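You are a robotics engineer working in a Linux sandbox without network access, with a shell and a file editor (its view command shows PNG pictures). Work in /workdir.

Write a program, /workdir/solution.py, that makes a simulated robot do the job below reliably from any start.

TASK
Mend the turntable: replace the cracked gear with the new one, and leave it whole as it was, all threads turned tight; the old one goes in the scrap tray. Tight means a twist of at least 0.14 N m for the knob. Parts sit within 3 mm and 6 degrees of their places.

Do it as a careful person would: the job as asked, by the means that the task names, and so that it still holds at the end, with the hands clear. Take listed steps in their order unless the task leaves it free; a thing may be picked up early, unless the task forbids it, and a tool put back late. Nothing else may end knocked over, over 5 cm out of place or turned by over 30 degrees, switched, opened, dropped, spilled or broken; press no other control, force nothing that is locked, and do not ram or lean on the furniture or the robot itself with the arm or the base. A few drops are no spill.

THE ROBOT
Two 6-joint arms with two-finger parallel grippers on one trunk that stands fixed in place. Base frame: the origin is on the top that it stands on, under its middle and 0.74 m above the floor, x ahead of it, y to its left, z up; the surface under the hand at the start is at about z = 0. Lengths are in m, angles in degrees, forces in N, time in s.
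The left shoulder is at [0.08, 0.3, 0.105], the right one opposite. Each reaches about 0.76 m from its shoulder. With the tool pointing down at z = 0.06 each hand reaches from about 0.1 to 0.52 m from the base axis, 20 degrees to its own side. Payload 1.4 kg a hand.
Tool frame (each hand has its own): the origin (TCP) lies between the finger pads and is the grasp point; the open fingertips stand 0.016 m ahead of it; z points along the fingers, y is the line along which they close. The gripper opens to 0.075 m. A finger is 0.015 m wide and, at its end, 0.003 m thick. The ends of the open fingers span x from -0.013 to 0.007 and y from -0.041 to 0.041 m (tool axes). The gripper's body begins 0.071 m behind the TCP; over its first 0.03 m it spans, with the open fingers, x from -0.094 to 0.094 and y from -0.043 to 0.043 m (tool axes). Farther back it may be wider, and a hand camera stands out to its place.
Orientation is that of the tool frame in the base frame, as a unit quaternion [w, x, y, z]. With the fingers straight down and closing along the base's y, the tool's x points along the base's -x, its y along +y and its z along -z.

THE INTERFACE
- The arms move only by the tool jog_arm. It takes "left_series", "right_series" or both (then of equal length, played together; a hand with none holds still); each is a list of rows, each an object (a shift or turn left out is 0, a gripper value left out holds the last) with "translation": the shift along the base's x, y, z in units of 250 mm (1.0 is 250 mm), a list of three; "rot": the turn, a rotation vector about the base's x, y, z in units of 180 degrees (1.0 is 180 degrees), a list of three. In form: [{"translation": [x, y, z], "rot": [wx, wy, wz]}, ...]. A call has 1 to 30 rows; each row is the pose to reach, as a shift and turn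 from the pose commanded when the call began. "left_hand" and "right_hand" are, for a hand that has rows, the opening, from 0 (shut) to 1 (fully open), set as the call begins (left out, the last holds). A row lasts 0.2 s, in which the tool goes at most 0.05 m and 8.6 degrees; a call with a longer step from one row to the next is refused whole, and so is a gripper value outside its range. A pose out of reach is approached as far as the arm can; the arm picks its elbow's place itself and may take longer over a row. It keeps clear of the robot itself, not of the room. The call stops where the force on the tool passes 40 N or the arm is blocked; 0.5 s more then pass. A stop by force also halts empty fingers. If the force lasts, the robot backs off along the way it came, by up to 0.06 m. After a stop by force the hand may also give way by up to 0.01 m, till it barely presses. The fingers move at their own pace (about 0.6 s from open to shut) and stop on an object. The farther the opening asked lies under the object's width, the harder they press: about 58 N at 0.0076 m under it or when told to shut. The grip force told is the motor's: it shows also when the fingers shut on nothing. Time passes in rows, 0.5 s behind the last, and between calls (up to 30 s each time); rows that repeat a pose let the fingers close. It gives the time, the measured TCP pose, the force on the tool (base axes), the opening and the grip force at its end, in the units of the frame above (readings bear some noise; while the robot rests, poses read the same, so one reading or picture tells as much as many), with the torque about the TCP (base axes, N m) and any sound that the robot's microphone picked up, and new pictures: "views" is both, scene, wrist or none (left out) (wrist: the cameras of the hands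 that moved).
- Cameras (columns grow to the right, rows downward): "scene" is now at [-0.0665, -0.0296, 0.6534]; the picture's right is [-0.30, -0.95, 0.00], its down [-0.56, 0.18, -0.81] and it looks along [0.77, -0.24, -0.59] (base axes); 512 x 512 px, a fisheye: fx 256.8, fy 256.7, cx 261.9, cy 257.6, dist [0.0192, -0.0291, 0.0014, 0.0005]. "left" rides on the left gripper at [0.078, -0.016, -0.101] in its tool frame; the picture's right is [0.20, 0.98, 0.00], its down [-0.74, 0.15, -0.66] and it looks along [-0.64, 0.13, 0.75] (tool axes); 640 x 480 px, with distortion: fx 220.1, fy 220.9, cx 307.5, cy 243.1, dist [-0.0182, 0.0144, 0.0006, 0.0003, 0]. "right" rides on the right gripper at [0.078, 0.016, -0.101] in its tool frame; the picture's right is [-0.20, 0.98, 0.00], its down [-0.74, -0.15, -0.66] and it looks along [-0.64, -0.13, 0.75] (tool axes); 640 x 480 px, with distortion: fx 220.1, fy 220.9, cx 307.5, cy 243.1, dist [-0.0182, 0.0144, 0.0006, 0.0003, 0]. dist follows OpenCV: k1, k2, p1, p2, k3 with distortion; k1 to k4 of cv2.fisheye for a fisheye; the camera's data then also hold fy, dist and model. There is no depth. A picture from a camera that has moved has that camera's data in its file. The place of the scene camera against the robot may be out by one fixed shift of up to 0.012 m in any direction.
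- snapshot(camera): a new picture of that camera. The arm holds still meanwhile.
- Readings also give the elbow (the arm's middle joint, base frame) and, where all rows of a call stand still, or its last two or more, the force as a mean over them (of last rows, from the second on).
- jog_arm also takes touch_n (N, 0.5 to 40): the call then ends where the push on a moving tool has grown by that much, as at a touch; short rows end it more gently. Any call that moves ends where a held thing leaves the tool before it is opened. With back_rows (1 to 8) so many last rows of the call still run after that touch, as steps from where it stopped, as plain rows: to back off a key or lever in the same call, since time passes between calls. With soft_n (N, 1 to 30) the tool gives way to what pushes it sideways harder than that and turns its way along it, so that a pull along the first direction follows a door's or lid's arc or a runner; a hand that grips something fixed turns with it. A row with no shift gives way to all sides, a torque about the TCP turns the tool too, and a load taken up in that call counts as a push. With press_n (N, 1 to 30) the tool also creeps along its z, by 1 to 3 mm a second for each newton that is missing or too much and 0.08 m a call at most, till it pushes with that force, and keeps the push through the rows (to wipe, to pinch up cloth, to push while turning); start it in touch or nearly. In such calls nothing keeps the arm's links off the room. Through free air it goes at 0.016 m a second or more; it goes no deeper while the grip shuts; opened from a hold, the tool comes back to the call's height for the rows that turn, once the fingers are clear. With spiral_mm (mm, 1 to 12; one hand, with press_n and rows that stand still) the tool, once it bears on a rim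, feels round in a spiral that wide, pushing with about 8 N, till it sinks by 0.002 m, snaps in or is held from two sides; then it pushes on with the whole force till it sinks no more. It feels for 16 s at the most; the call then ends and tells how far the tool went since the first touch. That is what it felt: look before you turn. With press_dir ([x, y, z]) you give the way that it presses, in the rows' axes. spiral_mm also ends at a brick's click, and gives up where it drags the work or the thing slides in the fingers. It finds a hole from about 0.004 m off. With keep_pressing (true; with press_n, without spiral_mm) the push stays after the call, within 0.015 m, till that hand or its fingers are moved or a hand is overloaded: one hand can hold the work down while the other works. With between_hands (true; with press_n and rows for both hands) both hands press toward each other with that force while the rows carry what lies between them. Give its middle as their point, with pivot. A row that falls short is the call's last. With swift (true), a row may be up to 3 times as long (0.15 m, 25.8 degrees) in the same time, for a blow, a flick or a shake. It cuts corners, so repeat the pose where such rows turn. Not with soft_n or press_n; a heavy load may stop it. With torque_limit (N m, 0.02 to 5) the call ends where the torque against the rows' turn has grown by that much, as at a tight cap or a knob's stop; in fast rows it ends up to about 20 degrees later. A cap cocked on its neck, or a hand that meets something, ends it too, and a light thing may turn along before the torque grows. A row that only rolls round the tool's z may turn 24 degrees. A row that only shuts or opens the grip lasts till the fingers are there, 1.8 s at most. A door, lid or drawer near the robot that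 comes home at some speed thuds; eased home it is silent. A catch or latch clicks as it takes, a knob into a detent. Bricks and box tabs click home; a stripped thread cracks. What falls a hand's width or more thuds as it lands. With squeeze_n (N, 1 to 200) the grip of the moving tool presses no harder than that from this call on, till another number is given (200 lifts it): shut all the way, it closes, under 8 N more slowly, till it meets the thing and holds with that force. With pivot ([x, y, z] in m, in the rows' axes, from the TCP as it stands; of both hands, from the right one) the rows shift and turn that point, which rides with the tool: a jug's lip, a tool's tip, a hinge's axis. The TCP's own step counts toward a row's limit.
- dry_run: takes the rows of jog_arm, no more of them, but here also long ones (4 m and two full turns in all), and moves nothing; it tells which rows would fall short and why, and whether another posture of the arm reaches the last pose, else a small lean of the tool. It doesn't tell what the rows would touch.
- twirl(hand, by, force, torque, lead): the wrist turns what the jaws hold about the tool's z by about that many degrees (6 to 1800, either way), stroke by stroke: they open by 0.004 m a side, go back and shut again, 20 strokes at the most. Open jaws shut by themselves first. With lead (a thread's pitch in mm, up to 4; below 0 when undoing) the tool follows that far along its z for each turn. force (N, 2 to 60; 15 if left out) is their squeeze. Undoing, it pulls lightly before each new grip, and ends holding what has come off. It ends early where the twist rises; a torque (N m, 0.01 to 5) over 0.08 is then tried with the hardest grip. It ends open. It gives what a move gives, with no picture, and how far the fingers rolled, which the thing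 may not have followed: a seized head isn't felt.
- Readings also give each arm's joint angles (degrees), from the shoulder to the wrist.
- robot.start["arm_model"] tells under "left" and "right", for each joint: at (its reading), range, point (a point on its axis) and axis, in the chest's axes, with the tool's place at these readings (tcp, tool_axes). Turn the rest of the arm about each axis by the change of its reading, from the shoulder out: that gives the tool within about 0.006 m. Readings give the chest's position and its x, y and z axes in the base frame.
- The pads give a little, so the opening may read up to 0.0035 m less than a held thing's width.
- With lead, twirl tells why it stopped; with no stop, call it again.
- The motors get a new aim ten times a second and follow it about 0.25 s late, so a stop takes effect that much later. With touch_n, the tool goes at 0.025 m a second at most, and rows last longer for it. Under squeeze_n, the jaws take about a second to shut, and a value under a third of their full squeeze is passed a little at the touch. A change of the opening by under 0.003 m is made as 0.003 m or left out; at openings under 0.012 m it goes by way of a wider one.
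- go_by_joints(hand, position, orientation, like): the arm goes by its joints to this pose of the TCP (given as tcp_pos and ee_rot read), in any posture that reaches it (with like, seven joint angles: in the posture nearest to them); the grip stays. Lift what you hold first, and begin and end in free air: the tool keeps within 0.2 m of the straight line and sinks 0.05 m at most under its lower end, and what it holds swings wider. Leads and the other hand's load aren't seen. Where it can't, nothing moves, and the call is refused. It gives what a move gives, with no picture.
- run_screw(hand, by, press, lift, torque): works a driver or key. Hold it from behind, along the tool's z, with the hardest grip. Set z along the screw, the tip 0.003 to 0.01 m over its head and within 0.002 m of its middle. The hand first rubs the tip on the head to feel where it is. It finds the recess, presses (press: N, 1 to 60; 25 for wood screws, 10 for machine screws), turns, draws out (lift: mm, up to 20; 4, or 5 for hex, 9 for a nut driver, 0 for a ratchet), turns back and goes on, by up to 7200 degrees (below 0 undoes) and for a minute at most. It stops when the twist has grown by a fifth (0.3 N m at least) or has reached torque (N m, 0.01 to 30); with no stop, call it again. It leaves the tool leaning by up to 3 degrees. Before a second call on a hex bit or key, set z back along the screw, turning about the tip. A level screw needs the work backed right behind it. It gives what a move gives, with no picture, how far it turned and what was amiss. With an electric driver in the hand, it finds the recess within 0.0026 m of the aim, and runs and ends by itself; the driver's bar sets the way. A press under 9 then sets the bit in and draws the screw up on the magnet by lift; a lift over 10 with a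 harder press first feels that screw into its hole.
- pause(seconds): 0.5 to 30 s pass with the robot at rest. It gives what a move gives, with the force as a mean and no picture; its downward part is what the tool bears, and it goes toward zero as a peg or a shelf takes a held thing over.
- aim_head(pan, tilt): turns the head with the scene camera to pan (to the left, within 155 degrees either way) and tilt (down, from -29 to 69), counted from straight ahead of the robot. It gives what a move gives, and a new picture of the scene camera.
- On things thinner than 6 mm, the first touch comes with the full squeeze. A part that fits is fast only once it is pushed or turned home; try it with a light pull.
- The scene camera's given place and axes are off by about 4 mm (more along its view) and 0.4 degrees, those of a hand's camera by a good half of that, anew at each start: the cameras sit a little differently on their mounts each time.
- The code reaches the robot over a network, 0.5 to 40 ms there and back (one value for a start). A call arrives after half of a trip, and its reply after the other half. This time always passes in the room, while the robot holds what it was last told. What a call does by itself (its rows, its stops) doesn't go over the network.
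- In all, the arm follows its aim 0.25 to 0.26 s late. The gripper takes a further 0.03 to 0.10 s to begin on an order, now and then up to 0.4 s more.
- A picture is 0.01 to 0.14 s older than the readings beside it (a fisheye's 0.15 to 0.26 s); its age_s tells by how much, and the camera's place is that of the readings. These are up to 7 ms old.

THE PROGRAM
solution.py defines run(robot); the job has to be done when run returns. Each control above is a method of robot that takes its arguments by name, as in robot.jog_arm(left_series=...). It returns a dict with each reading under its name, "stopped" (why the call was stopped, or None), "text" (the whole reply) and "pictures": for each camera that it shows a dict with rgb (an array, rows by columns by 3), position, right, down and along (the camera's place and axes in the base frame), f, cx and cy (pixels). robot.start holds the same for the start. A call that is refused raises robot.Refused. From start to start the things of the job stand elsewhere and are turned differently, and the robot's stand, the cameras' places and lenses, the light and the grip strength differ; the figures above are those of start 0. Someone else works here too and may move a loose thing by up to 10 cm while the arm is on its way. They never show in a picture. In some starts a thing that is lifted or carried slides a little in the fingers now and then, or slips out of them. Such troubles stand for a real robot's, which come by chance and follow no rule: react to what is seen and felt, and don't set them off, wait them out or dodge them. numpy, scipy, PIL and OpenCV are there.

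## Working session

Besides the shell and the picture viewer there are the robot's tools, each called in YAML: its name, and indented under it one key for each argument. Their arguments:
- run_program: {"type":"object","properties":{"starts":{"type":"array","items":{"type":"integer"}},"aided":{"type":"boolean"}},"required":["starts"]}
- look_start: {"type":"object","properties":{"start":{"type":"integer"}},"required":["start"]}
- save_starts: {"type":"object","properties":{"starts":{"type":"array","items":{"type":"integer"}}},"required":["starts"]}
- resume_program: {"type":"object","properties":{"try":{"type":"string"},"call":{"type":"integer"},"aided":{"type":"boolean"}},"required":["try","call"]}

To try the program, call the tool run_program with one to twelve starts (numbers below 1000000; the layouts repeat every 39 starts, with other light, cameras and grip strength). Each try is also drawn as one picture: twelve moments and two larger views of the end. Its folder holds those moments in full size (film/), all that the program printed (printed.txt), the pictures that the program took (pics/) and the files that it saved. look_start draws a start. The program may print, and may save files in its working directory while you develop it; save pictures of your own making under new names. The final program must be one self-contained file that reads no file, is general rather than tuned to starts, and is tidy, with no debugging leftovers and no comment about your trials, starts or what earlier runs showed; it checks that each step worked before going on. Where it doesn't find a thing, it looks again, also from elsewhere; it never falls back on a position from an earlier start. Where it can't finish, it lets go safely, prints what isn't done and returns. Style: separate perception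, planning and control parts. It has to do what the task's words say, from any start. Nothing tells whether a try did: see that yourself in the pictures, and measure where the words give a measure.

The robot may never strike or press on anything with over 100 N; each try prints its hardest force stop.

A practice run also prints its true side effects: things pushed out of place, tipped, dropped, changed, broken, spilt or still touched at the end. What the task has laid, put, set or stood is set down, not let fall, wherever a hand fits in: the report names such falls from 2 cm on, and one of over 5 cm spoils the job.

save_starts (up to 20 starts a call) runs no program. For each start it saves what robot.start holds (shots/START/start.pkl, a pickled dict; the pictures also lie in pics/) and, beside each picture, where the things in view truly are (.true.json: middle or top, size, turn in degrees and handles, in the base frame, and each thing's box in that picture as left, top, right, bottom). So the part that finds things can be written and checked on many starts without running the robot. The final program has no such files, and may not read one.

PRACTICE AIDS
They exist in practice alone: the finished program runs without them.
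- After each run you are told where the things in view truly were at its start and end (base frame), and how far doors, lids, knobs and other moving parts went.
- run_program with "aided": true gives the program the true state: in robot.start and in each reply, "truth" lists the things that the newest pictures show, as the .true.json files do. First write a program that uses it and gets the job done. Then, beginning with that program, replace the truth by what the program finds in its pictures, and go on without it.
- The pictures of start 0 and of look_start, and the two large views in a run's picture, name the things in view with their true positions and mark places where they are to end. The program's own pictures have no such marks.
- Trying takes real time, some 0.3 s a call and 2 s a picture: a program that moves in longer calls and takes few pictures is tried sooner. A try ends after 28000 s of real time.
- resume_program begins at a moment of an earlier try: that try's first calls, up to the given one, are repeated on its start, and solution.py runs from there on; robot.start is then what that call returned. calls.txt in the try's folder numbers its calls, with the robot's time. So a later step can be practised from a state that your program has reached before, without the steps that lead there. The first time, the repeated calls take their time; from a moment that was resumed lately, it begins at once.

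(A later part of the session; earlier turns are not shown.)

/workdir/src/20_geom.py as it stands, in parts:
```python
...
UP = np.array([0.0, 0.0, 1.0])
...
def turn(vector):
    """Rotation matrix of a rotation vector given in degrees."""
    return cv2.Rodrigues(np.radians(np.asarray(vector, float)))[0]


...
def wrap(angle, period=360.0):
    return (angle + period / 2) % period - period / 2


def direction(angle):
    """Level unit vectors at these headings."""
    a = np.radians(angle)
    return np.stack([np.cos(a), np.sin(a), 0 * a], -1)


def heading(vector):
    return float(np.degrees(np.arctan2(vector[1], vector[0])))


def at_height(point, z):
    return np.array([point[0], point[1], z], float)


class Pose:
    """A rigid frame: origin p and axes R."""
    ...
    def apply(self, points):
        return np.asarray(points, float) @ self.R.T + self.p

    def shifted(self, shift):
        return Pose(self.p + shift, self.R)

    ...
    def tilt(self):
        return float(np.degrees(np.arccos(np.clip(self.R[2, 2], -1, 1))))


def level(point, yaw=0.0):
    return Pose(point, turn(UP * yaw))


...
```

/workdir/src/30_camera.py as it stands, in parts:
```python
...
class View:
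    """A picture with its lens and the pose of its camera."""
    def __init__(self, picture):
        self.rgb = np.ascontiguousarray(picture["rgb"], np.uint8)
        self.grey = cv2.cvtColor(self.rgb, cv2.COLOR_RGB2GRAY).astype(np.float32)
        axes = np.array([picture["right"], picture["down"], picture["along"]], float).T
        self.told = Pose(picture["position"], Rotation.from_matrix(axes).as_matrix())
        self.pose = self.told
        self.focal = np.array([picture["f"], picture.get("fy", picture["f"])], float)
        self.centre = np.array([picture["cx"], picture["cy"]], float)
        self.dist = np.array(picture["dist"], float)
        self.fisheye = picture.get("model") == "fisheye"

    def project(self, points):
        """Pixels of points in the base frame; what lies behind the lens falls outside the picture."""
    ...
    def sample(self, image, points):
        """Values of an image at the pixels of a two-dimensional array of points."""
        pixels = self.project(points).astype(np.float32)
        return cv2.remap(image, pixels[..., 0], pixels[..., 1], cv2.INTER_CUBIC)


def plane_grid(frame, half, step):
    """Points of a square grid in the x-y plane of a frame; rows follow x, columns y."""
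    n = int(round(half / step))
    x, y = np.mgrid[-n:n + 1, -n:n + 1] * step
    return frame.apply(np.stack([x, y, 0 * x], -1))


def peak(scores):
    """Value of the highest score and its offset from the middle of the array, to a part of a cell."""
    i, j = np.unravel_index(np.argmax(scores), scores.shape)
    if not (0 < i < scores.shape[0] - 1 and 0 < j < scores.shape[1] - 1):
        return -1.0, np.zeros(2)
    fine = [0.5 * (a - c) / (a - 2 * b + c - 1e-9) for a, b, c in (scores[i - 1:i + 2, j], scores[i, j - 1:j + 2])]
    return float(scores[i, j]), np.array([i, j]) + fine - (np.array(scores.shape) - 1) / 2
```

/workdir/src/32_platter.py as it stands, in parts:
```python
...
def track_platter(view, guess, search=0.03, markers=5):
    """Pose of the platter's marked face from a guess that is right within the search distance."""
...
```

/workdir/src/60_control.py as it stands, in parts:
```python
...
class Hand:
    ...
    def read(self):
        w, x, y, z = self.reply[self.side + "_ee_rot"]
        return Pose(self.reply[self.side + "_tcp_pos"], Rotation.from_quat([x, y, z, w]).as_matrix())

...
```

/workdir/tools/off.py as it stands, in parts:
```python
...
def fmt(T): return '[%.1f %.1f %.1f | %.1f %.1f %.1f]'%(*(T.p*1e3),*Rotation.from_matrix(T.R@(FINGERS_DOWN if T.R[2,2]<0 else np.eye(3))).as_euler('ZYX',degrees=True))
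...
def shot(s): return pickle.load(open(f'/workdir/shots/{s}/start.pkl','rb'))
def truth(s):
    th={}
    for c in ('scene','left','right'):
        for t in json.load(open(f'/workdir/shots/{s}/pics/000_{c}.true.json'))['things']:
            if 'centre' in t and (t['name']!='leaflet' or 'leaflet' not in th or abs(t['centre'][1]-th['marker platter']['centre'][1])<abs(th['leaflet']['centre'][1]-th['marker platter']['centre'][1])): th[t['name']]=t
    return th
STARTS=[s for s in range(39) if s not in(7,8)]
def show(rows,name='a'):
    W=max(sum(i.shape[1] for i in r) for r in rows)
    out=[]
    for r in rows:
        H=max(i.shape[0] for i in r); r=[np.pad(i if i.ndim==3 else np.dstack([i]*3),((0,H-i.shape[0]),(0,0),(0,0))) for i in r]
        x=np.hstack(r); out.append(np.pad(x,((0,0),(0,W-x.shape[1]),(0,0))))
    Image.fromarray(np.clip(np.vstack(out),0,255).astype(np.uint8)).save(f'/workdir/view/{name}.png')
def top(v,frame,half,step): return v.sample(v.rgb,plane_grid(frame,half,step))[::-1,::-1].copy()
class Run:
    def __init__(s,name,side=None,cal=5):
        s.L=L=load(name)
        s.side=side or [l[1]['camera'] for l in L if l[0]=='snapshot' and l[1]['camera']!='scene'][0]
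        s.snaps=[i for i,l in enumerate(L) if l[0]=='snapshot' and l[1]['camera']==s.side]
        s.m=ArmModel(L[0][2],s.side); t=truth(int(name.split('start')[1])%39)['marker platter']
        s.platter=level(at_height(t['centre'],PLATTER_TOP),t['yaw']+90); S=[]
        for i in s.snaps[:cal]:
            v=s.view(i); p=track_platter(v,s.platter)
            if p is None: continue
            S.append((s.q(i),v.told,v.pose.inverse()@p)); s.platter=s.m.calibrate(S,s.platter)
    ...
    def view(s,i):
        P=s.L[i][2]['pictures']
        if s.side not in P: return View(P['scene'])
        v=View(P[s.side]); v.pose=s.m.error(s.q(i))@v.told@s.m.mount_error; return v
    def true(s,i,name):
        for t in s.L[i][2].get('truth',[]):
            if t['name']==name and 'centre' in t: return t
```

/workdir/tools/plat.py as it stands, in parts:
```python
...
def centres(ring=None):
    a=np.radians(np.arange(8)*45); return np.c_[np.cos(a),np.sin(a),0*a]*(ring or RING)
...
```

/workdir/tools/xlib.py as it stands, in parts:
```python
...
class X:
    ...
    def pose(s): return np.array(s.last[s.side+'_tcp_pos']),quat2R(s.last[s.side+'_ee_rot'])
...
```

View /workdir/view/a.png

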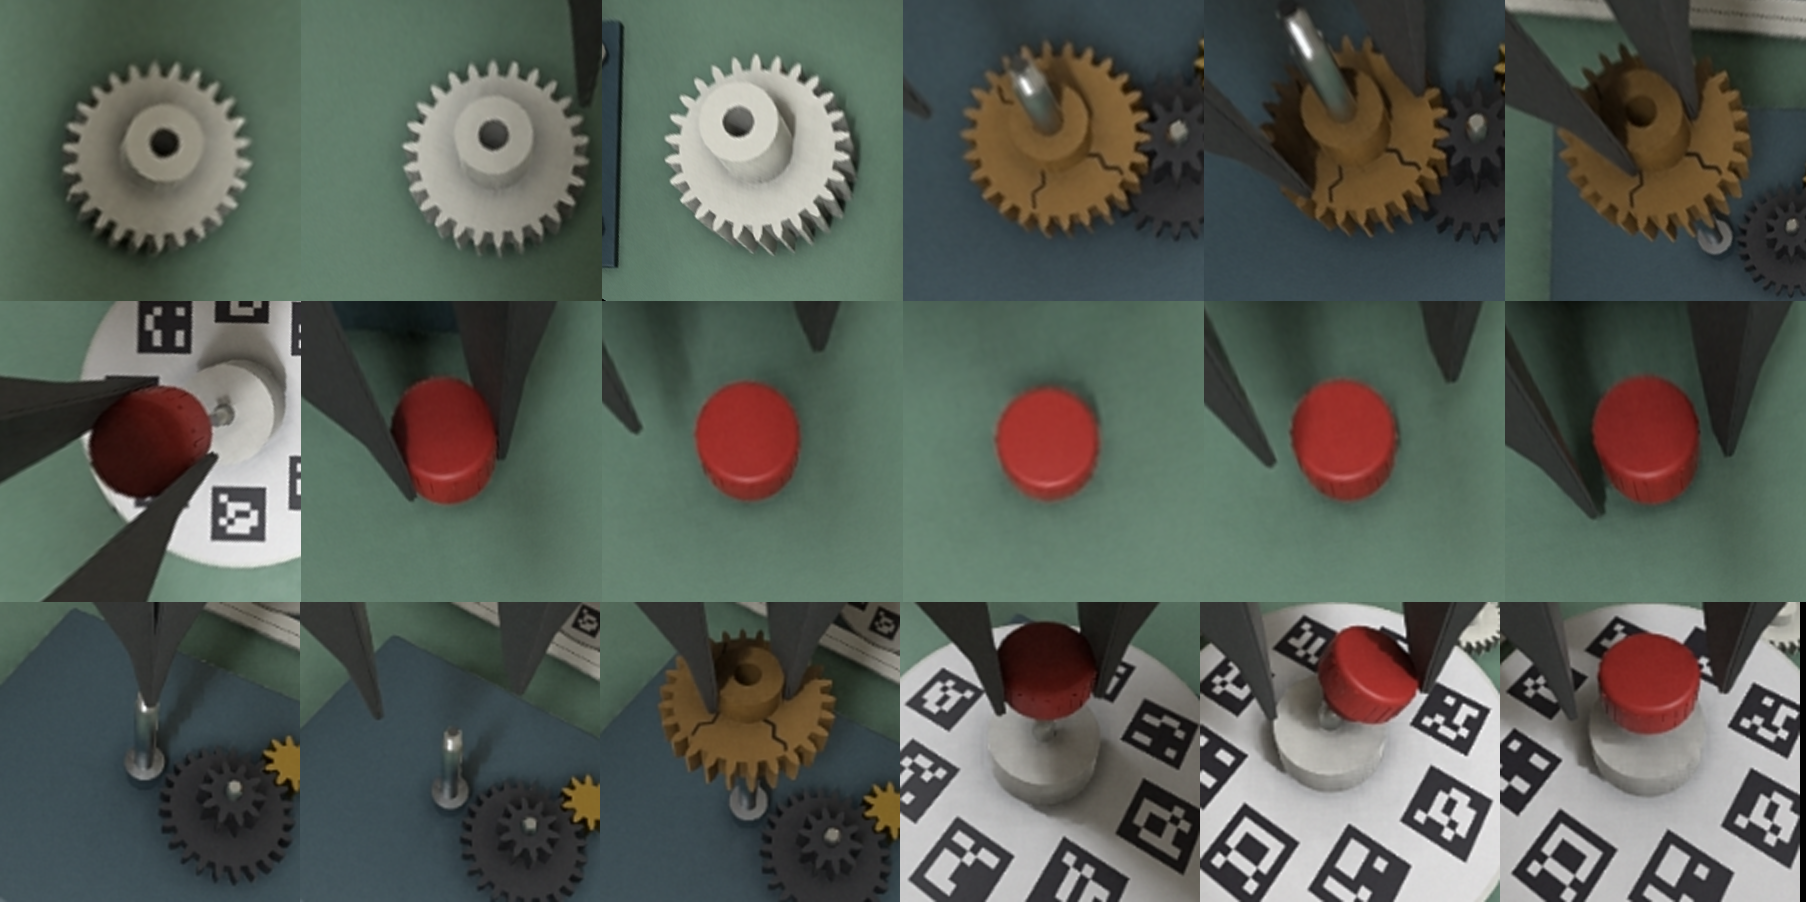

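```bash
cd /workdir; cat > src/10_head.py <<'E'
"""Replace the cracked gear of the marker turntable.

Lengths are in metres and angles in degrees. A part's frame lies in the middle of its underside, z up.
"""
from dataclasses import dataclass
from functools import lru_cache

import cv2
import numpy as np
from scipy import ndimage
from scipy.optimize import least_squares
from scipy.spatial.transform import Rotation


@dataclass(frozen=True)
class Kind:
    """The measures of a round part."""
    radius: float
    height: float
    face: float       # height of the plane by which the cameras find it
    held: float       # height of the tool's origin when it is gripped
    width: float      # between the fingers
    seat: float       # height of its underside on the turntable


KNOB = Kind(radius=0.015, height=0.021, face=0.0155, held=0.023, width=0.029, seat=0.088)
PLATTER = Kind(radius=0.072, height=0.021, face=0.0065, held=0.025, width=0.040, seat=0.066)
GEAR = Kind(radius=0.028, height=0.020, face=0.010, held=0.028, width=0.022, seat=0.046)

TEETH, TOOTH_ROOT = 26, 0.0235
TOOTH_PITCH = 360 / TEETH
MARKER_RING, MARKER_SIDE = 0.0484, 0.0237
MARKER_CODES = (
    "01110 10010 10010 11101 10010", "10010 10010 00001 00001 10010",
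    "11101 10010 10010 10010 11101", "00001 10010 00001 11101 11101",
    "01110 11101 10010 01110 00001", "10010 11101 00001 10010 00001",
    "11101 11101 10010 00001 00001", "00001 01110 00001 01110 10010")
SPINDLE_TOP = 0.096
HOUSING = (0.070, 0.085, 0.036)    # half its length, half its width, its height
FLANGES = (0.035, 0.105, 0.005)
TRAY = (0.055, 0.050, 0.028)
TRAY_FLOOR = 0.004
FINGERTIP = 0.016
E
python3 - <<'E'
import re
s=open('/workdir/src/30_camera.py').read()
s=s.replace("""        self.grey = cv2.cvtColor(self.rgb, cv2.COLOR_RGB2GRAY).astype(np.float32)
""","""        self.red = self.rgb[..., 0].astype(np.float32)
""")
open('/workdir/src/30_camera.py','w').write(s)
E
rm src/32_platter.py; cat > src/32_pattern.py <<'E'


MARKER_BITS = np.array([np.pad(np.pad([[int(bit) for bit in row] for row in code.split()], 1), 1, constant_values=1)
                        for code in MARKER_CODES], float)


def draw_marker(index, x, y):
    row, column = (np.clip(np.floor((a / MARKER_SIDE + 0.5) * 7).astype(int) + 1, 0, 8) for a in (x, y))
    return MARKER_BITS[index][row, column]


def draw_teeth(index, x, y):
    centre = TOOTH_PATTERN.centres[index]
    x, y = x + centre[0], y + centre[1]
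    off_tooth = np.abs(wrap(np.degrees(np.arctan2(y, x)), TOOTH_PITCH)) / TOOTH_PITCH
    return (np.hypot(x, y) < np.interp(off_tooth, [0.10, 0.22, 0.30], [GEAR.radius, 0.026, TOOTH_ROOT])) * 1.0


class Pattern:
    """Patches on the flat face of a part, by which its pose is measured.

    Each stage gives the grid step, the search distance, the blur and the least correlation of one round of matching.
    """

    def __init__(self, centres, half, draw, stages, least, tolerance):
        self.centres, self.half, self.draw = centres, half, draw
        self.stages, self.least, self.tolerance = stages, least, tolerance

    @lru_cache(maxsize=None)
    def template(self, index, step, blur):
        n = int(self.half / step)
        x, y = np.mgrid[-4 * n - 2:4 * n + 3, -4 * n - 2:4 * n + 3] * step / 4
        return ndimage.gaussian_filter(self.draw(index, x, y), 4 * blur / step)[2::4, 2::4].astype(np.float32)

    def match(self, view, part, step, search, blur, least):
        """The patches that lie near where this pose puts them, and their pixels."""
        points, pixels = [], []
        for index, centre in enumerate(self.centres):
            template = self.template(index, step, blur)
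            grid = plane_grid(part @ Pose(centre), (len(template) // 2) * step + search, step)
            score, offset = peak(cv2.matchTemplate(view.sample(view.red, grid), template, cv2.TM_CCOEFF_NORMED))
            if score > least:
                points.append(centre)
                pixels.append(view.project(part.apply(centre + np.r_[offset * step, 0])))
        return np.array(points), np.array(pixels)

    def track(self, view, guess, stiffness=0.005):
        """Pose of the part from a close guess, or None; stiffness holds it to the guess's height and tilt."""
        def moved(x):
            return guess @ Pose(x[:3] * 1e-3, turn(x[3:]))

        def misfit(x):
            return np.r_[(view.project(moved(x).apply(points)) - pixels).ravel(), stiffness * x[2:5]]

        x = np.zeros(6)
        for stage in self.stages:
            points, pixels = self.match(view, moved(x), *stage)
            if len(points) < self.least:
                return None
            x = least_squares(misfit, x, loss="soft_l1", f_scale=0.3).x
        errors = np.hypot(*misfit(x)[:-3].reshape(-1, 2).T)
        return moved(x) if np.sum(errors < self.tolerance) >= self.least else None


MARKER_PATTERN = Pattern(
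    direction(45.0 * np.arange(8)) * MARKER_RING + UP * PLATTER.face, MARKER_SIDE / 2 + 0.002, draw_marker,
    ((0.001, 0.03, 0.0012, 0.6), (0.0005, 0.005, 0.0007, 0.75), (0.0004, 0.002, 0.0006, 0.85),
     (0.0004, 0.002, 0.0006, 0.85)), least=4, tolerance=0.4)
TOOTH_PATTERN = Pattern(
    direction(TOOTH_PITCH * np.arange(TEETH)) * 0.0255 + UP * GEAR.face, 0.005, draw_teeth,
    ((0.0004, 0.0024, 0.0006, 0.7), (0.0003, 0.0015, 0.0005, 0.75), (0.0003, 0.0012, 0.0005, 0.75)),
    least=10, tolerance=0.5)


def spot_teeth(view, frame, search):
    """Score and pose of the best ring of teeth on a gear that lies in the x-y plane of a frame."""
    step = 0.0006
    x, y, _ = np.moveaxis(plane_grid(Pose(), GEAR.radius + 0.002, step), -1, 0)
    ring = np.exp(-((np.hypot(x, y) - 0.0257) / 0.0018) ** 2).astype(np.float32)
    ring /= ring.sum()
    angle = TEETH * np.arctan2(y, x)
    image = np.log(np.maximum(view.sample(view.red, plane_grid(frame.shifted(frame.R[:, 2] * GEAR.face),
                                                               search + GEAR.radius, step)), 0) + 10)
    detail = image - cv2.GaussianBlur(image, (0, 0), 0.002 / step)
    detail /= np.sqrt(cv2.GaussianBlur(detail ** 2, (0, 0), 0.003 / step) + 0.03 ** 2)
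    cosine, sine = (cv2.matchTemplate(detail, (ring * wave(angle)).astype(np.float32), cv2.TM_CCORR)
                    for wave in (np.cos, np.sin))
    strength = np.hypot(cosine, sine)
    score, offset = peak(strength)
    best = np.argmax(strength)
    return score, frame @ level(np.r_[offset * step, 0], heading([cosine.flat[best], sine.flat[best]]) / TEETH)


def find_gear(view, frames, search, stiffness):
    """Pose of a gear that lies near one of these frames, or None."""
    score, guess = max((spot_teeth(view, frame, search) for frame in frames), key=lambda spot: spot[0])
    return TOOTH_PATTERN.track(view, guess, stiffness) if score > 0.2 else None
E
python3 - <<'E'
s=open('/workdir/tools/off.py').read()
s=s.replace("PLATTER_TOP","PLATTER.seat").replace("track_platter(v,s.platter)","MARKER_PATTERN.track(v,s.platter)")
open('/workdir/tools/off.py','w').write(s)
E
cat > /tmp/e.py <<'E'
exec(open('/workdir/tools/off.py').read())
import time
R=Run('011_start0'); print(fmt(R.platter))
for i in R.snaps:
  for name in ('new gear','cracked gear'):
    t=R.true(i,name)
    if t is None or (name=='cracked gear' and not 97<i<120): continue
    c=np.array(t['centre']); v=R.view(i); f=Pose(c-UP*0.01); t0=time.time()
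    sc,g=spot_teeth(v,f,0.03); a=TOOTH_PATTERN.track(v,g,0.005); b=TOOTH_PATTERN.track(v,g,1.0)
    n=len(TOOTH_PATTERN.match(v,b or g,*TOOTH_PATTERN.stages[-1])[0])
    print(i,name[:3],'d%.2f'%np.linalg.norm(v.pose.p-c),'%.2f'%sc,n,c-UP*.01,round(wrap(t['yaw'],TOOTH_PITCH),1),a and fmt(a),b and fmt(b),'%.2fs'%(time.time()-t0))
E
python3 /tmp/e.py
```

```text
[281.5 -101.0 66.0 | -1.0 0.0 0.0]
3 new d0.33 -1.00 0 [ 0.26  -0.348  0.   ] 2.5 None None 0.09s
5 new d0.29 0.00 0 [ 0.26  -0.348  0.   ] 2.5 None None 0.04s
7 new d0.34 0.00 0 [ 0.26  -0.348  0.   ] 2.5 None None 0.04s
9 new d0.39 0.70 26 [ 0.26  -0.348  0.   ] 2.5 [258.2 -347.2 2.2 | 1.5 -0.1 -0.5] [258.4 -349.7 0.2 | 1.5 -0.0 -0.5] 0.11s
11 new d0.31 0.05 0 [ 0.26  -0.348  0.   ] 2.5 None None 0.04s
69 new d0.30 0.00 0 [ 0.26  -0.348  0.   ] 2.5 None None 0.04s
72 new d0.29 0.65 21 [ 0.26  -0.348  0.   ] 2.5 [258.1 -346.2 0.5 | 1.6 0.1 0.2] [258.5 -346.6 0.2 | 1.6 0.0 0.1] 0.12s
74 new d0.29 0.44 16 [ 0.26  -0.348  0.   ] 2.5 [258.7 -347.8 0.1 | 1.8 0.1 0.1] [258.8 -347.9 0.0 | 1.8 0.0 0.1] 0.12s
76 new d0.29 0.44 15 [ 0.26  -0.348  0.   ] 2.5 [260.5 -348.7 -1.1 | 2.0 -0.1 0.0] [259.4 -347.7 -0.4 | 1.8 0.0 0.0] 0.11s
78 new d0.30 0.69 22 [ 0.26  -0.348  0.   ] 2.5 [257.1 -348.4 1.7 | 1.5 0.2 -0.0] [257.7 -349.0 1.2 | 1.5 0.2 -0.1] 0.11s
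89 new d0.31 -1.00 0 [ 0.26  -0.348  0.   ] 2.5 None None 0.04s
92 new d0.39 0.00 0 [ 0.26  -0.348  0.   ] 2.5 None None 0.04s
94 new d0.39 0.00 0 [ 0.26  -0.348  0.   ] 2.5 None None 0.04s
97 new d0.42 0.00 0 [ 0.26  -0.348  0.   ] 2.5 None None 0.04s
99 new d0.31 -1.00 0 [ 0.26  -0.348  0.   ] 2.5 None None 0.04s
99 cra d0.19 0.76 26 [ 0.277 -0.1    0.046] -6.9 [279.8 -101.5 49.4 | 5.9 -0.6 -0.2] [280.0 -101.4 48.9 | 5.9 -0.4 0.0] 0.11s
106 new d0.27 0.00 0 [ 0.26  -0.348  0.   ] 2.5 None None 0.05s
106 cra d0.14 0.36 13 [ 0.277 -0.1    0.046] 5.9 [281.0 -100.9 48.8 | 4.8 0.0 -0.3] [281.4 -100.7 48.2 | 4.8 -0.2 -0.1] 0.11s
108 new d0.27 0.00 0 [ 0.26  -0.348  0.   ] 2.5 None None 0.04s
108 cra d0.14 0.47 16 [ 0.277 -0.1    0.046] -6.9 [281.3 -101.1 48.5 | 5.7 -0.3 0.0] [281.4 -101.0 48.2 | 5.7 -0.1 0.0] 0.12s
110 new d0.31 -1.00 0 [ 0.26  -0.348  0.   ] 2.5 None None 0.04s
110 cra d0.14 0.35 16 [ 0.282 -0.096  0.104] -6.9 [284.2 -96.8 107.7 | 5.8 -0.1 -0.0] [284.3 -96.7 107.4 | 5.9 -0.0 0.0] 0.12s
114 new d0.17 0.05 0 [ 0.26  -0.348  0.   ] 2.5 None None 0.04s
114 cra d0.14 0.49 9 [ 0.404 -0.294  0.021] 6.5 None None 0.08s
116 new d0.15 -1.00 0 [ 0.26  -0.348  0.   ] 2.5 None None 0.04s
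116 cra d0.14 0.49 10 [ 0.404 -0.294  0.004] 6.5 [405.3 -295.0 3.8 | 6.1 -1.6 0.5] [404.8 -295.0 3.8 | 6.0 -0.1 0.1] 0.12s
119 new d0.22 0.06 0 [ 0.26  -0.348  0.   ] 2.5 None None 0.04s
119 cra d0.21 0.74 14 [ 0.404 -0.299  0.004] 6.5 [404.2 -302.4 2.3 | 5.5 0.1 -0.8] [403.6 -302.0 3.9 | 5.6 0.1 0.1] 0.12s
122 new d0.22 0.82 26 [ 0.26  -0.348  0.   ] 2.5 [257.5 -349.6 1.7 | 1.6 0.4 -0.7] [257.9 -349.7 0.8 | 1.8 -0.1 -0.3] 0.12s
124 new d0.17 0.78 26 [ 0.266 -0.288  0.   ] 2.5 [264.4 -301.4 0.2 | 1.9 0.6 -0.9] [264.5 -301.3 0.0 | 2.0 0.3 -0.4] 0.13s
131 new d0.16 0.73 26 [ 0.27 -0.25  0.  ] 1.5 [270.5 -251.2 -0.2 | 0.6 0.3 -0.7] [270.5 -251.2 -0.2 | 0.6 0.2 -0.6] 0.13s
133 new d0.16 0.73 26 [ 0.27 -0.25  0.  ] 1.5 [270.6 -251.4 -0.1 | 0.5 0.3 -0.6] [270.6 -251.4 -0.1 | 0.5 0.2 -0.5] 0.12s
135 new d0.25 0.79 26 [ 0.27 -0.25  0.  ] 1.5 [268.7 -252.1 1.0 | 0.5 0.6 -0.7] [269.0 -251.8 0.1 | 0.6 0.1 -0.1] 0.12s
137 new d0.26 0.56 20 [ 0.27 -0.25  0.  ] 1.5 [271.1 -251.2 2.5 | 1.0 -0.4 0.4] [271.4 -251.9 1.3 | 0.9 -0.2 -0.1] 0.13s
144 new d0.25 0.65 26 [ 0.27 -0.25  0.  ] 1.5 [271.7 -250.9 1.3 | 1.0 -0.7 0.2] [271.8 -251.3 0.6 | 0.9 -0.4 -0.1] 0.13s
146 new d0.24 0.65 26 [ 0.27 -0.25  0.  ] 1.5 [271.4 -251.1 1.0 | 0.9 -0.5 0.1] [271.6 -251.4 0.4 | 0.8 -0.3 -0.1] 0.13s
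148 new d0.24 0.49 18 [ 0.27 -0.25  0.  ] 1.5 [271.8 -249.8 1.3 | 1.3 -0.2 0.4] [272.1 -250.4 0.5 | 1.3 -0.1 -0.0] 0.12s
150 new d0.23 0.41 14 [ 0.27 -0.25  0.  ] 1.5 [271.6 -249.7 1.4 | 1.2 -0.5 0.4] [271.9 -250.4 0.3 | 1.2 -0.2 -0.2] 0.11s
152 new d0.23 0.34 11 [ 0.27 -0.25  0.  ] 1.5 [271.8 -249.9 1.5 | 1.4 -0.9 0.5] [272.2 -250.7 0.2 | 1.3 -0.3 -0.2] 0.11s
155 new d0.26 0.51 18 [ 0.27 -0.25  0.  ] 1.5 [270.2 -251.2 2.5 | 0.5 -0.8 0.6] [270.5 -252.0 1.1 | 0.5 -0.3 -0.1] 0.12s
158 new d0.35 0.00 0 [ 0.27 -0.25  0.  ] 1.5 None None 0.04s
166 new d0.25 0.50 18 [ 0.27 -0.25  0.  ] 1.5 [270.5 -250.8 1.8 | 0.9 -0.6 0.2] [270.8 -251.4 0.8 | 0.8 -0.2 -0.3] 0.12s
170 new d0.25 0.49 18 [ 0.27 -0.25  0.  ] 1.5 [270.7 -249.7 2.2 | 0.7 -0.6 0.8] [271.1 -250.6 0.9 | 0.7 -0.2 0.0] 0.11s
172 new d0.24 0.50 18 [ 0.27 -0.25  0.  ] 1.5 [271.1 -250.4 1.2 | 0.8 -0.5 0.2] [271.3 -250.9 0.4 | 0.8 -0.2 -0.1] 0.11s
174 new d0.24 0.50 18 [ 0.27 -0.25  0.  ] 1.5 [269.4 -248.5 1.4 | 1.0 -0.2 0.6] [269.7 -249.2 0.4 | 1.0 -0.1 0.0] 0.11s
176 new d0.24 0.50 18 [ 0.27 -0.25  0.  ] 1.5 [270.8 -249.7 1.9 | 1.1 -0.5 0.4] [271.1 -250.4 0.8 | 1.0 -0.2 -0.1] 0.11s
179 new d0.26 0.50 18 [ 0.27 -0.25  0.  ] 1.5 [269.8 -250.1 2.4 | 0.9 -0.4 0.5] [270.3 -251.0 0.9 | 0.9 -0.2 -0.1] 0.11s
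182 new d0.31 0.81 26 [ 0.27 -0.25  0.  ] 1.5 [267.8 -250.0 2.9 | 0.7 0.4 0.4] [270.1 -251.1 0.4 | 0.6 -0.1 0.0] 0.11s
184 new d0.27 0.54 20 [ 0.27 -0.25  0.  ] 1.5 [269.9 -248.7 1.5 | 0.6 0.0 0.2] [271.6 -249.4 0.2 | 0.5 -0.1 -0.0] 0.11s
191 new d0.25 0.46 16 [ 0.27 -0.25  0.  ] 1.5 [272.0 -250.8 0.4 | 0.2 -0.3 0.1] [272.5 -251.1 0.1 | 0.1 -0.1 -0.0] 0.10s
195 new d0.25 0.14 4 [ 0.27 -0.25  0.  ] 1.5 None None 0.04s
201 new d0.23 0.12 2 [ 0.27 -0.25  0.  ] 1.5 None None 0.04s
203 new d0.23 0.12 2 [ 0.27 -0.25  0.  ] 1.5 None None 0.04s
205 new d0.30 0.48 13 [ 0.27 -0.25  0.  ] 1.5 [270.2 -248.0 3.3 | -0.4 0.6 0.2] [270.6 -251.5 0.1 | -0.3 0.0 -0.2] 0.11s
207 new d0.30 0.28 10 [ 0.27 -0.25  0.  ] 1.5 [271.7 -256.4 -4.1 | -0.2 -0.4 -2.2] [271.4 -251.4 0.0 | 0.2 0.0 -0.2] 0.12s
211 new d0.30 0.51 14 [ 0.27 -0.25  0.  ] 1.5 [270.0 -249.5 3.2 | -0.1 0.2 -0.0] [270.3 -252.9 0.1 | -0.0 -0.0 -0.2] 0.12s
213 new d0.30 0.35 10 [ 0.27 -0.25  0.  ] 1.5 [271.5 -249.6 3.2 | 0.2 -1.2 0.1] [271.4 -252.6 0.0 | -0.0 0.0 -0.1] 0.12s
217 new d0.30 0.50 15 [ 0.27 -0.25  0.  ] 1.5 [269.6 -249.7 1.9 | -0.2 1.0 -0.5] [269.9 -252.0 0.1 | 0.0 0.0 -0.1] 0.11s
219 new d0.30 0.32 10 [ 0.27 -0.25  0.  ] 1.5 [270.8 -250.7 0.6 | 0.3 1.2 -1.0] [271.0 -251.6 0.0 | 0.3 0.0 -0.2] 0.12s
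223 new d0.30 0.50 15 [ 0.27 -0.25  0.  ] 1.5 [270.2 -249.0 3.1 | -0.0 0.0 0.2] [270.5 -252.3 0.1 | 0.1 -0.0 -0.2] 0.11s
225 new d0.30 0.36 10 [ 0.27 -0.25  0.  ] 1.5 [270.9 -250.6 0.8 | 0.6 0.4 -0.6] [271.1 -251.5 0.0 | 0.7 0.0 -0.2] 0.11s
```

```bash
cd /workdir; python3 - <<'E'
s=open('/workdir/src/10_head.py').read()
s=s.replace("from functools import lru_cache","from functools import cached_property, lru_cache")
s=s.replace("face=0.0065, held=0.025,","face=0.0055, held=0.025,")
open('/workdir/src/10_head.py','w').write(s)

s=open('/workdir/src/20_geom.py').read()
s+='''

def gap(a, b):
    """Level distance between two points."""
    return float(np.hypot(a[0] - b[0], a[1] - b[1]))


def plane_grid(frame, half, step):
    """Points of a square grid in the x-y plane of a frame; rows follow x, columns y."""
    n = int(round(half / step))
    x, y = np.mgrid[-n:n + 1, -n:n + 1] * step
    return frame.apply(np.stack([x, y, 0 * x], -1))


@dataclass
class Solid:
    """An upright box, or a cylinder where only one half size is given, that reaches from the bench to a top."""
    pose: Pose
    half: tuple
    top: float

    def outside(self, points):
        """How far points lie outside its outline; negative within it."""
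        x, y, _ = np.moveaxis((points - self.pose.p) @ turn(UP * self.pose.yaw), -1, 0)
        if len(self.half) == 1:
            return np.hypot(x, y) - self.half[0]
        x, y = np.abs(x) - self.half[0], np.abs(y) - self.half[1]
        return np.hypot(np.maximum(x, 0), np.maximum(y, 0)) + np.minimum(np.maximum(x, y), 0)
'''
open('/workdir/src/20_geom.py','w').write(s)

s=open('/workdir/src/30_camera.py').read()
a=s.index("def plane_grid"); b=s.index("def peak")
s=s[:a]+s[b:]
s=s.replace('''        return cv2.remap(image, pixels[..., 0], pixels[..., 1], cv2.INTER_CUBIC)
''','''        return cv2.remap(image, pixels[..., 0], pixels[..., 1], cv2.INTER_CUBIC)

    @cached_property
    def colours(self):
        """Masks of the colours that matter, judged against the green of the bench to cancel the camera's cast."""
        r, g, b = np.moveaxis(np.log(cv2.GaussianBlur(self.rgb.astype(np.float32), (0, 0), 0.6) + 2), -1, 0)
        red, blue, lit = r - g, b - g, np.maximum(r, g) > np.log(22)
        green = lit & (red < -0.1) & (red > -0.45) & (blue < -0.02) & (blue > -0.35)
        bench = [np.median(c[green]) for c in (red, blue, g)] if green.sum() > 2000 else (-0.23, -0.14, 4.7)
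        red, blue, bright = red - bench[0], blue - bench[1], g - bench[2]
        grey = np.hypot(red - 0.23, blue - 0.11) < 0.14
        yellow = (red > 0.2) & (red < 0.52) & (blue < -0.5)
        masks = {"bench": (np.hypot(red, blue) < 0.115) | yellow, "grey": grey, "white": grey & (bright > -0.1),
                 "orange": (red > 0.52) & (blue < -0.35), "red": (red > 0.75) & (blue > -0.35)}
        return {name: (mask & lit).astype(np.float32) for name, mask in masks.items()}
''')
open('/workdir/src/30_camera.py','w').write(s)

s=open('/workdir/src/32_pattern.py').read()
a=s.index("def spot_teeth")
s=s[:a].rstrip()+"\n"
s=s.replace("return (np.hypot(x, y) < np.interp(off_tooth, [0.10, 0.22, 0.30], [GEAR.radius, 0.026, TOOTH_ROOT])) * 1.0",
 "return (np.hypot(x, y) < np.interp(off_tooth, [0.10, 0.22, 0.30], [0.0281, 0.0261, 0.0237])) * 1.0")
s=s.replace("((0.001, 0.03, 0.0012, 0.6), (0.0005, 0.005, 0.0007, 0.75)","((0.001, 0.012, 0.0012, 0.6), (0.0005, 0.005, 0.0007, 0.75)")
open('/workdir/src/32_pattern.py','w').write(s)
s=open('/workdir/src/10_head.py').read()
s=s.replace("TEETH, TOOTH_ROOT = 26, 0.0235","TEETH = 26")
open('/workdir/src/10_head.py','w').write(s)
E
cat > src/34_find.py <<'E'


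def face_grid(frame, kind, half, step):
    return plane_grid(frame @ Pose(UP * kind.face), half, step)


@lru_cache(maxsize=None)
def platter_template(yaw, step):
    points = plane_grid(level((0, 0, 0), -yaw), PLATTER.radius + 2 * step, step / 2)
    radius = np.hypot(points[..., 0], points[..., 1])
    picture = np.where(radius < PLATTER.radius, 1.0, 0.3)
    for index, centre in enumerate(MARKER_PATTERN.centres):
        picture *= draw_marker(index, points[..., 0] - centre[0], points[..., 1] - centre[1])
    picture[(radius < 0.028) | (radius > PLATTER.radius + 0.005)] = 0.6
    return ndimage.gaussian_filter(picture, 1.5)[::2, ::2].astype(np.float32)


def spot_platter(view, frame, search):
    """Score and rough pose of the platter, if it lies in the x-y plane of a frame."""
    step = 0.0024
    image = view.sample(view.red, face_grid(frame, PLATTER, search + PLATTER.radius, step / 2))
    image = np.sqrt(np.maximum(cv2.GaussianBlur(image, (0, 0), 1)[::2, ::2], 0))
    spots = [peak(cv2.matchTemplate(image, platter_template(yaw, step), cv2.TM_CCOEFF_NORMED)) + (yaw,)
             for yaw in range(0, 360, 6)]
    score, offset, yaw = max(spots, key=lambda spot: spot[0])
    return score, frame @ level(np.r_[offset * step, 0], yaw)


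def find_platter(view, frames, search):
    for frame in frames:
        platter = MARKER_PATTERN.track(view, frame)
        platter = platter or MARKER_PATTERN.track(view, spot_platter(view, frame, search)[1])
        if platter:
            return platter
    return None


def spot_teeth(view, frame, search, colour):
    """Score and rough pose of a gear of this colour, if it lies in the x-y plane of a frame."""
    step = 0.0006
    x, y, _ = np.moveaxis(plane_grid(Pose(), GEAR.radius + 0.002, step), -1, 0)
    ring, face = np.exp(-((np.hypot(x, y) - 0.0257) / 0.0018) ** 2), np.hypot(x, y) < 0.022
    grid = face_grid(frame, GEAR, search + GEAR.radius, step)
    image = np.log(np.maximum(view.sample(view.red, grid), 0) + 10)
    detail = image - cv2.GaussianBlur(image, (0, 0), 0.002 / step)
    detail /= np.sqrt(cv2.GaussianBlur(detail ** 2, (0, 0), 0.003 / step) + 0.03 ** 2)
    cosine, sine = (correlate(detail, ring * wave(TEETH * np.arctan2(y, x)) / ring.sum()) for wave in (np.cos, np.sin))
    strength = np.hypot(cosine, sine) * (correlate(view.sample(view.colours[colour], grid), face / face.sum()) > 0.4)
    score, offset = peak(strength)
    best = np.argmax(strength)
    return score, frame @ level(np.r_[offset * step, 0], heading([cosine.flat[best], sine.flat[best]]) / TEETH)


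def find_gear(view, frames, search, colour):
    score, guess = max((spot_teeth(view, frame, search, colour) for frame in frames), key=lambda spot: spot[0])
    return TOOTH_PATTERN.track(view, guess, stiffness=0.1) if score > 0.2 else None


def correlate(image, kernel):
    return cv2.matchTemplate(image.astype(np.float32), kernel.astype(np.float32), cv2.TM_CCORR)


def spot_shapes(view, evidence, frame, half, search, step, rim):
    """Places in the x-y plane of a frame where the evidence fills an outline but not its rim, the best first."""
    points = plane_grid(Pose(), np.linalg.norm(half) + rim, step)
    image = view.sample(evidence, plane_grid(frame, search + np.linalg.norm(half) + rim, step))
    yaws = range(0, 180, 10) if len(half) > 1 else [0]
    scores = []
    for yaw in yaws:
        outside = Solid(level((0, 0, 0), yaw), half, 0).outside(points)
        within, around = outside < 0, (outside > 0.3 * rim) & (outside < rim)
        scores.append(correlate(image, within / within.sum() - around / around.sum()))
    best, turns = np.max(scores, 0), np.argmax(scores, 0)
    cells = np.argwhere((best == ndimage.maximum_filter(best, int(2 * half[0] / step))) & (best > 0.3))
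    spots = [(best[i, j], frame @ level(np.r_[([i, j] - (np.array(best.shape) - 1) / 2) * step, 0], yaws[turns[i, j]]))
             for i, j in cells]
    return sorted(spots, key=lambda spot: -spot[0])


def spot_discs(view, frame, search, kind, colour):
    """Rough poses of round patches of a part's size and colour, the best first."""
    spots = spot_shapes(view, view.colours[colour], frame @ Pose(UP * kind.face), (kind.radius,), search, 0.002, 0.016)
    return [pose @ Pose(-UP * kind.face) for score, pose in spots if score > 0.45]


def find_knob(view, frames, search):
    """Pose of the knob by the outline of its head, taking it to stand as one of the frames does."""
    step = 0.0005
    rim = direction(np.arange(0, 360, 10)) * KNOB.radius
    head = np.r_[rim + UP * 0.011, rim + UP * 0.020]
    fits = []
    for frame in frames:
        for knob in spot_discs(view, frame, search, KNOB, "red")[:3]:
            for _ in range(2):
                grid = face_grid(knob, KNOB, 0.034, step)
                seen = view.sample(view.colours["red"], grid) > 0.5
                outline = np.zeros(view.red.shape, np.uint8)
                hull = cv2.convexHull(np.round(view.project(knob.apply(head)) * 16).astype(np.int32))
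                cv2.fillConvexPoly(outline, hull, 255, cv2.LINE_8, 4)
                drawn = view.sample(outline, grid) > 127
                if not (seen.any() and drawn.any()):
                    break
                knob = knob.shifted(grid[seen].mean(0) - grid[drawn].mean(0))
            fits.append(((seen & drawn).sum() / max(1, (seen | drawn).sum()), knob))
    overlap, knob = max(fits, key=lambda fit: fit[0], default=(0, None))
    return knob if overlap > 0.7 else None


def find_tray(view, centre, search):
    evidence = view.colours["orange"] - 0.5 * view.colours["bench"]
    frame = Pose(at_height(centre, TRAY[2] / 2))
    for score, tray in spot_shapes(view, evidence, frame, TRAY[:2], search, 0.003, 0.025)[:1]:
        if score > 0.6 and view.sample(view.colours["orange"], plane_grid(tray, 0.048, 0.003)).mean() > 0.55:
            return level(at_height(tray.p, 0), tray.yaw)
    return None


def housing_yaw(views, spindle):
    """The turn of the housing about the spindle at which it covers least of what is seen as bench."""
    grids = [plane_grid(Pose(at_height(spindle, z)), 0.12, 0.003) for z in (0, HOUSING[2])]
    bench = np.max([view.sample(view.colours["bench"], grid) for view in views for grid in grids], 0) > 0.5
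    return min(range(0, 180, 3), key=lambda yaw: np.clip(
        0.008 - Solid(level(spindle, yaw), HOUSING[:2], 0).outside(grids[0][bench]), 0, None).sum())
E
cat > /tmp/f.py <<'E'
exec(open('/workdir/tools/off.py').read())
import time
for s in STARTS:
    t=truth(s); v=View(shot(s)['pictures']['scene']); t0=time.time()
    sc,p=spot_platter(v,Pose([0.3,0,PLATTER.seat]),0.55); P=np.array(t['marker platter']['centre'])
    out='%2d plat %.2f e%3.0f yaw %4.0f'%(s,sc,gap(p.p,P)*1e3,wrap(p.yaw-t['marker platter']['yaw']-90))
    foot=np.array([0.06,0.3 if P[1]>0.1 else -0.3,0])
    out+=' hous %3.0f'%wrap(housing_yaw([v],p.p)-t['marker platter']['yaw']-90,180)
    tr=find_tray(v,foot,0.55)
    out+=' tray '+('None' if tr is None else ('e%3.0f y%4.0f'%(gap(tr.p,t['scrap tray']['centre'])*1e3,wrap(tr.yaw-t['scrap tray']['yaw'],90)) if 'scrap tray' in t else fmt(tr)))
    G=spot_discs(v,Pose(foot),0.55,GEAR,'white'); e=[gap(g.p,t['new gear']['centre'])*1e3 for g in G]
    out+=' gear %s n%d'%([int(x) for x in e[:4]],len(G))
    print(out,'%.1fs'%(time.time()-t0))
E
python3 /tmp/f.py
```

```text
 0 plat 1.00 e794 yaw    6 hous   0 tray e 18 y   2 gear [367, 461, 256, 536] n12 1.1s
 1 plat 0.75 e  8 yaw    0 hous   0 tray e 18 y  -1 gear [6, 454, 355, 433] n14 0.8s
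 2 plat 0.63 e  4 yaw    3 hous   3 tray e 10 y   2 gear [4, 721, 312, 321] n10 0.7s
 3 plat 0.73 e  9 yaw    0 hous   0 tray e  7 y  -3 gear [243, 358, 594, 616] n14 0.8s
 4 plat 0.75 e  3 yaw    0 hous   0 tray e 10 y   1 gear [3, 705, 189, 706] n15 0.8s
 5 plat 0.73 e 12 yaw    0 hous   0 tray e 20 y  -3 gear [11, 559, 292, 440] n14 0.7s
 6 plat 1.00 e645 yaw  -15 hous -45 tray e  8 y  -5 gear [5, 222, 376, 407] n9 0.8s
 9 plat 0.75 e  3 yaw    0 hous   0 tray e  1 y  -3 gear [6, 305, 839, 433] n13 0.8s
10 plat 0.63 e  2 yaw    3 hous   3 tray e 10 y  -4 gear [2, 364, 247, 768] n10 0.7s
11 plat 1.00 e588 yaw  -45 hous -45 tray e 16 y  -2 gear [350, 399, 171, 492] n8 0.8s
12 plat 0.68 e  4 yaw    0 hous   0 tray e 13 y  -2 gear [1, 361, 433, 342] n16 0.7s
13 plat 0.66 e  8 yaw    0 hous   3 tray e 13 y  -2 gear [6, 387, 470, 393] n17 0.7s
14 plat 1.00 e694 yaw    0 hous   0 tray e  9 y  -1 gear [0, 659, 316, 470] n14 0.8s
15 plat 0.75 e 10 yaw    0 hous   0 tray e 13 y   0 gear [9, 427, 331, 732] n13 0.7s
16 plat 1.00 e676 yaw  -39 hous -45 tray e 14 y  -3 gear [9, 428, 206, 389] n9 0.8s
17 plat 0.75 e 10 yaw    0 hous   0 tray e 25 y  -3 gear [6, 741, 338, 497] n12 0.8s
18 plat 0.77 e  3 yaw    0 hous   0 tray e  6 y  -4 gear [3, 421, 685, 737] n13 0.7s
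19 plat 0.73 e 16 yaw    0 hous   0 tray e 26 y  -2 gear [12, 661, 335, 463] n13 0.7s
20 plat 1.00 e832 yaw  -45 hous -45 tray e 11 y   5 gear [134, 663, 339, 497] n10 0.8s
21 plat 1.00 e743 yaw   12 hous   0 tray e 12 y   5 gear [463, 360, 668, 730] n14 0.8s
22 plat 0.63 e  8 yaw    3 hous   3 tray e 19 y  -2 gear [10, 368, 266, 755] n11 0.7s
23 plat 0.71 e  9 yaw    0 hous   0 tray e 13 y   4 gear [5, 351, 534, 391] n15 0.9s
24 plat 1.00 e573 yaw   18 hous   0 tray e 13 y   1 gear [7, 623, 404, 287] n13 0.7s
25 plat 0.64 e  4 yaw   -3 hous   3 tray e  3 y   4 gear [5, 648, 190, 302] n11 0.8s
26 plat 0.60 e  4 yaw    3 hous   3 tray e 15 y  -1 gear [4, 793, 752, 355] n12 0.8s
27 plat 0.72 e 13 yaw    0 hous   0 tray e 16 y   3 gear [8, 503, 519, 663] n15 0.8s
28 plat 0.70 e 11 yaw    0 hous   0 tray e 18 y   0 gear [8, 496, 381, 379] n11 0.7s
29 plat 0.56 e 15 yaw    3 hous   3 tray e 23 y   0 gear [15, 768, 309, 382] n10 0.9s
30 plat 1.00 e939 yaw    0 hous   0 tray [402.0 165.0 0.0 | 70.0 0.0 0.0] gear [2, 413, 512, 404] n14 0.8s
31 plat 0.69 e  2 yaw    3 hous   0 tray e  4 y   2 gear [3, 241, 499, 307] n10 0.8s
32 plat 1.00 e881 yaw    0 hous  21 tray e 17 y  -2 gear [6, 369, 619, 496] n14 0.8s
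33 plat 1.00 e732 yaw   12 hous   0 tray e 15 y  -2 gear [6, 389, 362, 694] n14 0.7s
34 plat 0.65 e  4 yaw    3 hous   6 tray e  2 y   2 gear [1, 340, 207, 405] n9 0.8s
35 plat 0.62 e  3 yaw    3 hous   3 tray e 11 y  -2 gear [712, 5, 428, 339] n11 0.9s
36 plat 0.75 e  4 yaw    0 hous   0 tray e 11 y   1 gear [2, 789, 368, 272] n15 0.8s
37 plat 1.00 e707 yaw   15 hous -45 tray e 11 y  -1 gear [5, 382, 434, 536] n8 0.8s
38 plat 0.72 e 17 yaw    0 hous   0 tray e 24 y  -3 gear [16, 670, 324, 596] n19 0.8s
```

```bash
cd /workdir; cat > /tmp/g.py <<'E'
exec(open('/workdir/tools/off.py').read())
rows=[[],[],[]]
for s in (0,3,11,20,21,35,17,38):
    t=truth(s); v=View(shot(s)['pictures']['scene']); c=np.array(t['new gear']['centre'])
    g=plane_grid(Pose(c),0.11,0.001)
    rows[0].append(v.sample(v.rgb,g)[::-1,::-1]); C=v.colours
    rows[1].append(np.dstack([v.sample(C[k],g) for k in ('white','bench','grey')])[::-1,::-1]*255)
    rows[2].append(np.dstack([v.sample(C[k],g) for k in ('red','bench','orange')])[::-1,::-1]*255)
show(rows)
E
python3 /tmp/g.py
```

```text
(no output)
```

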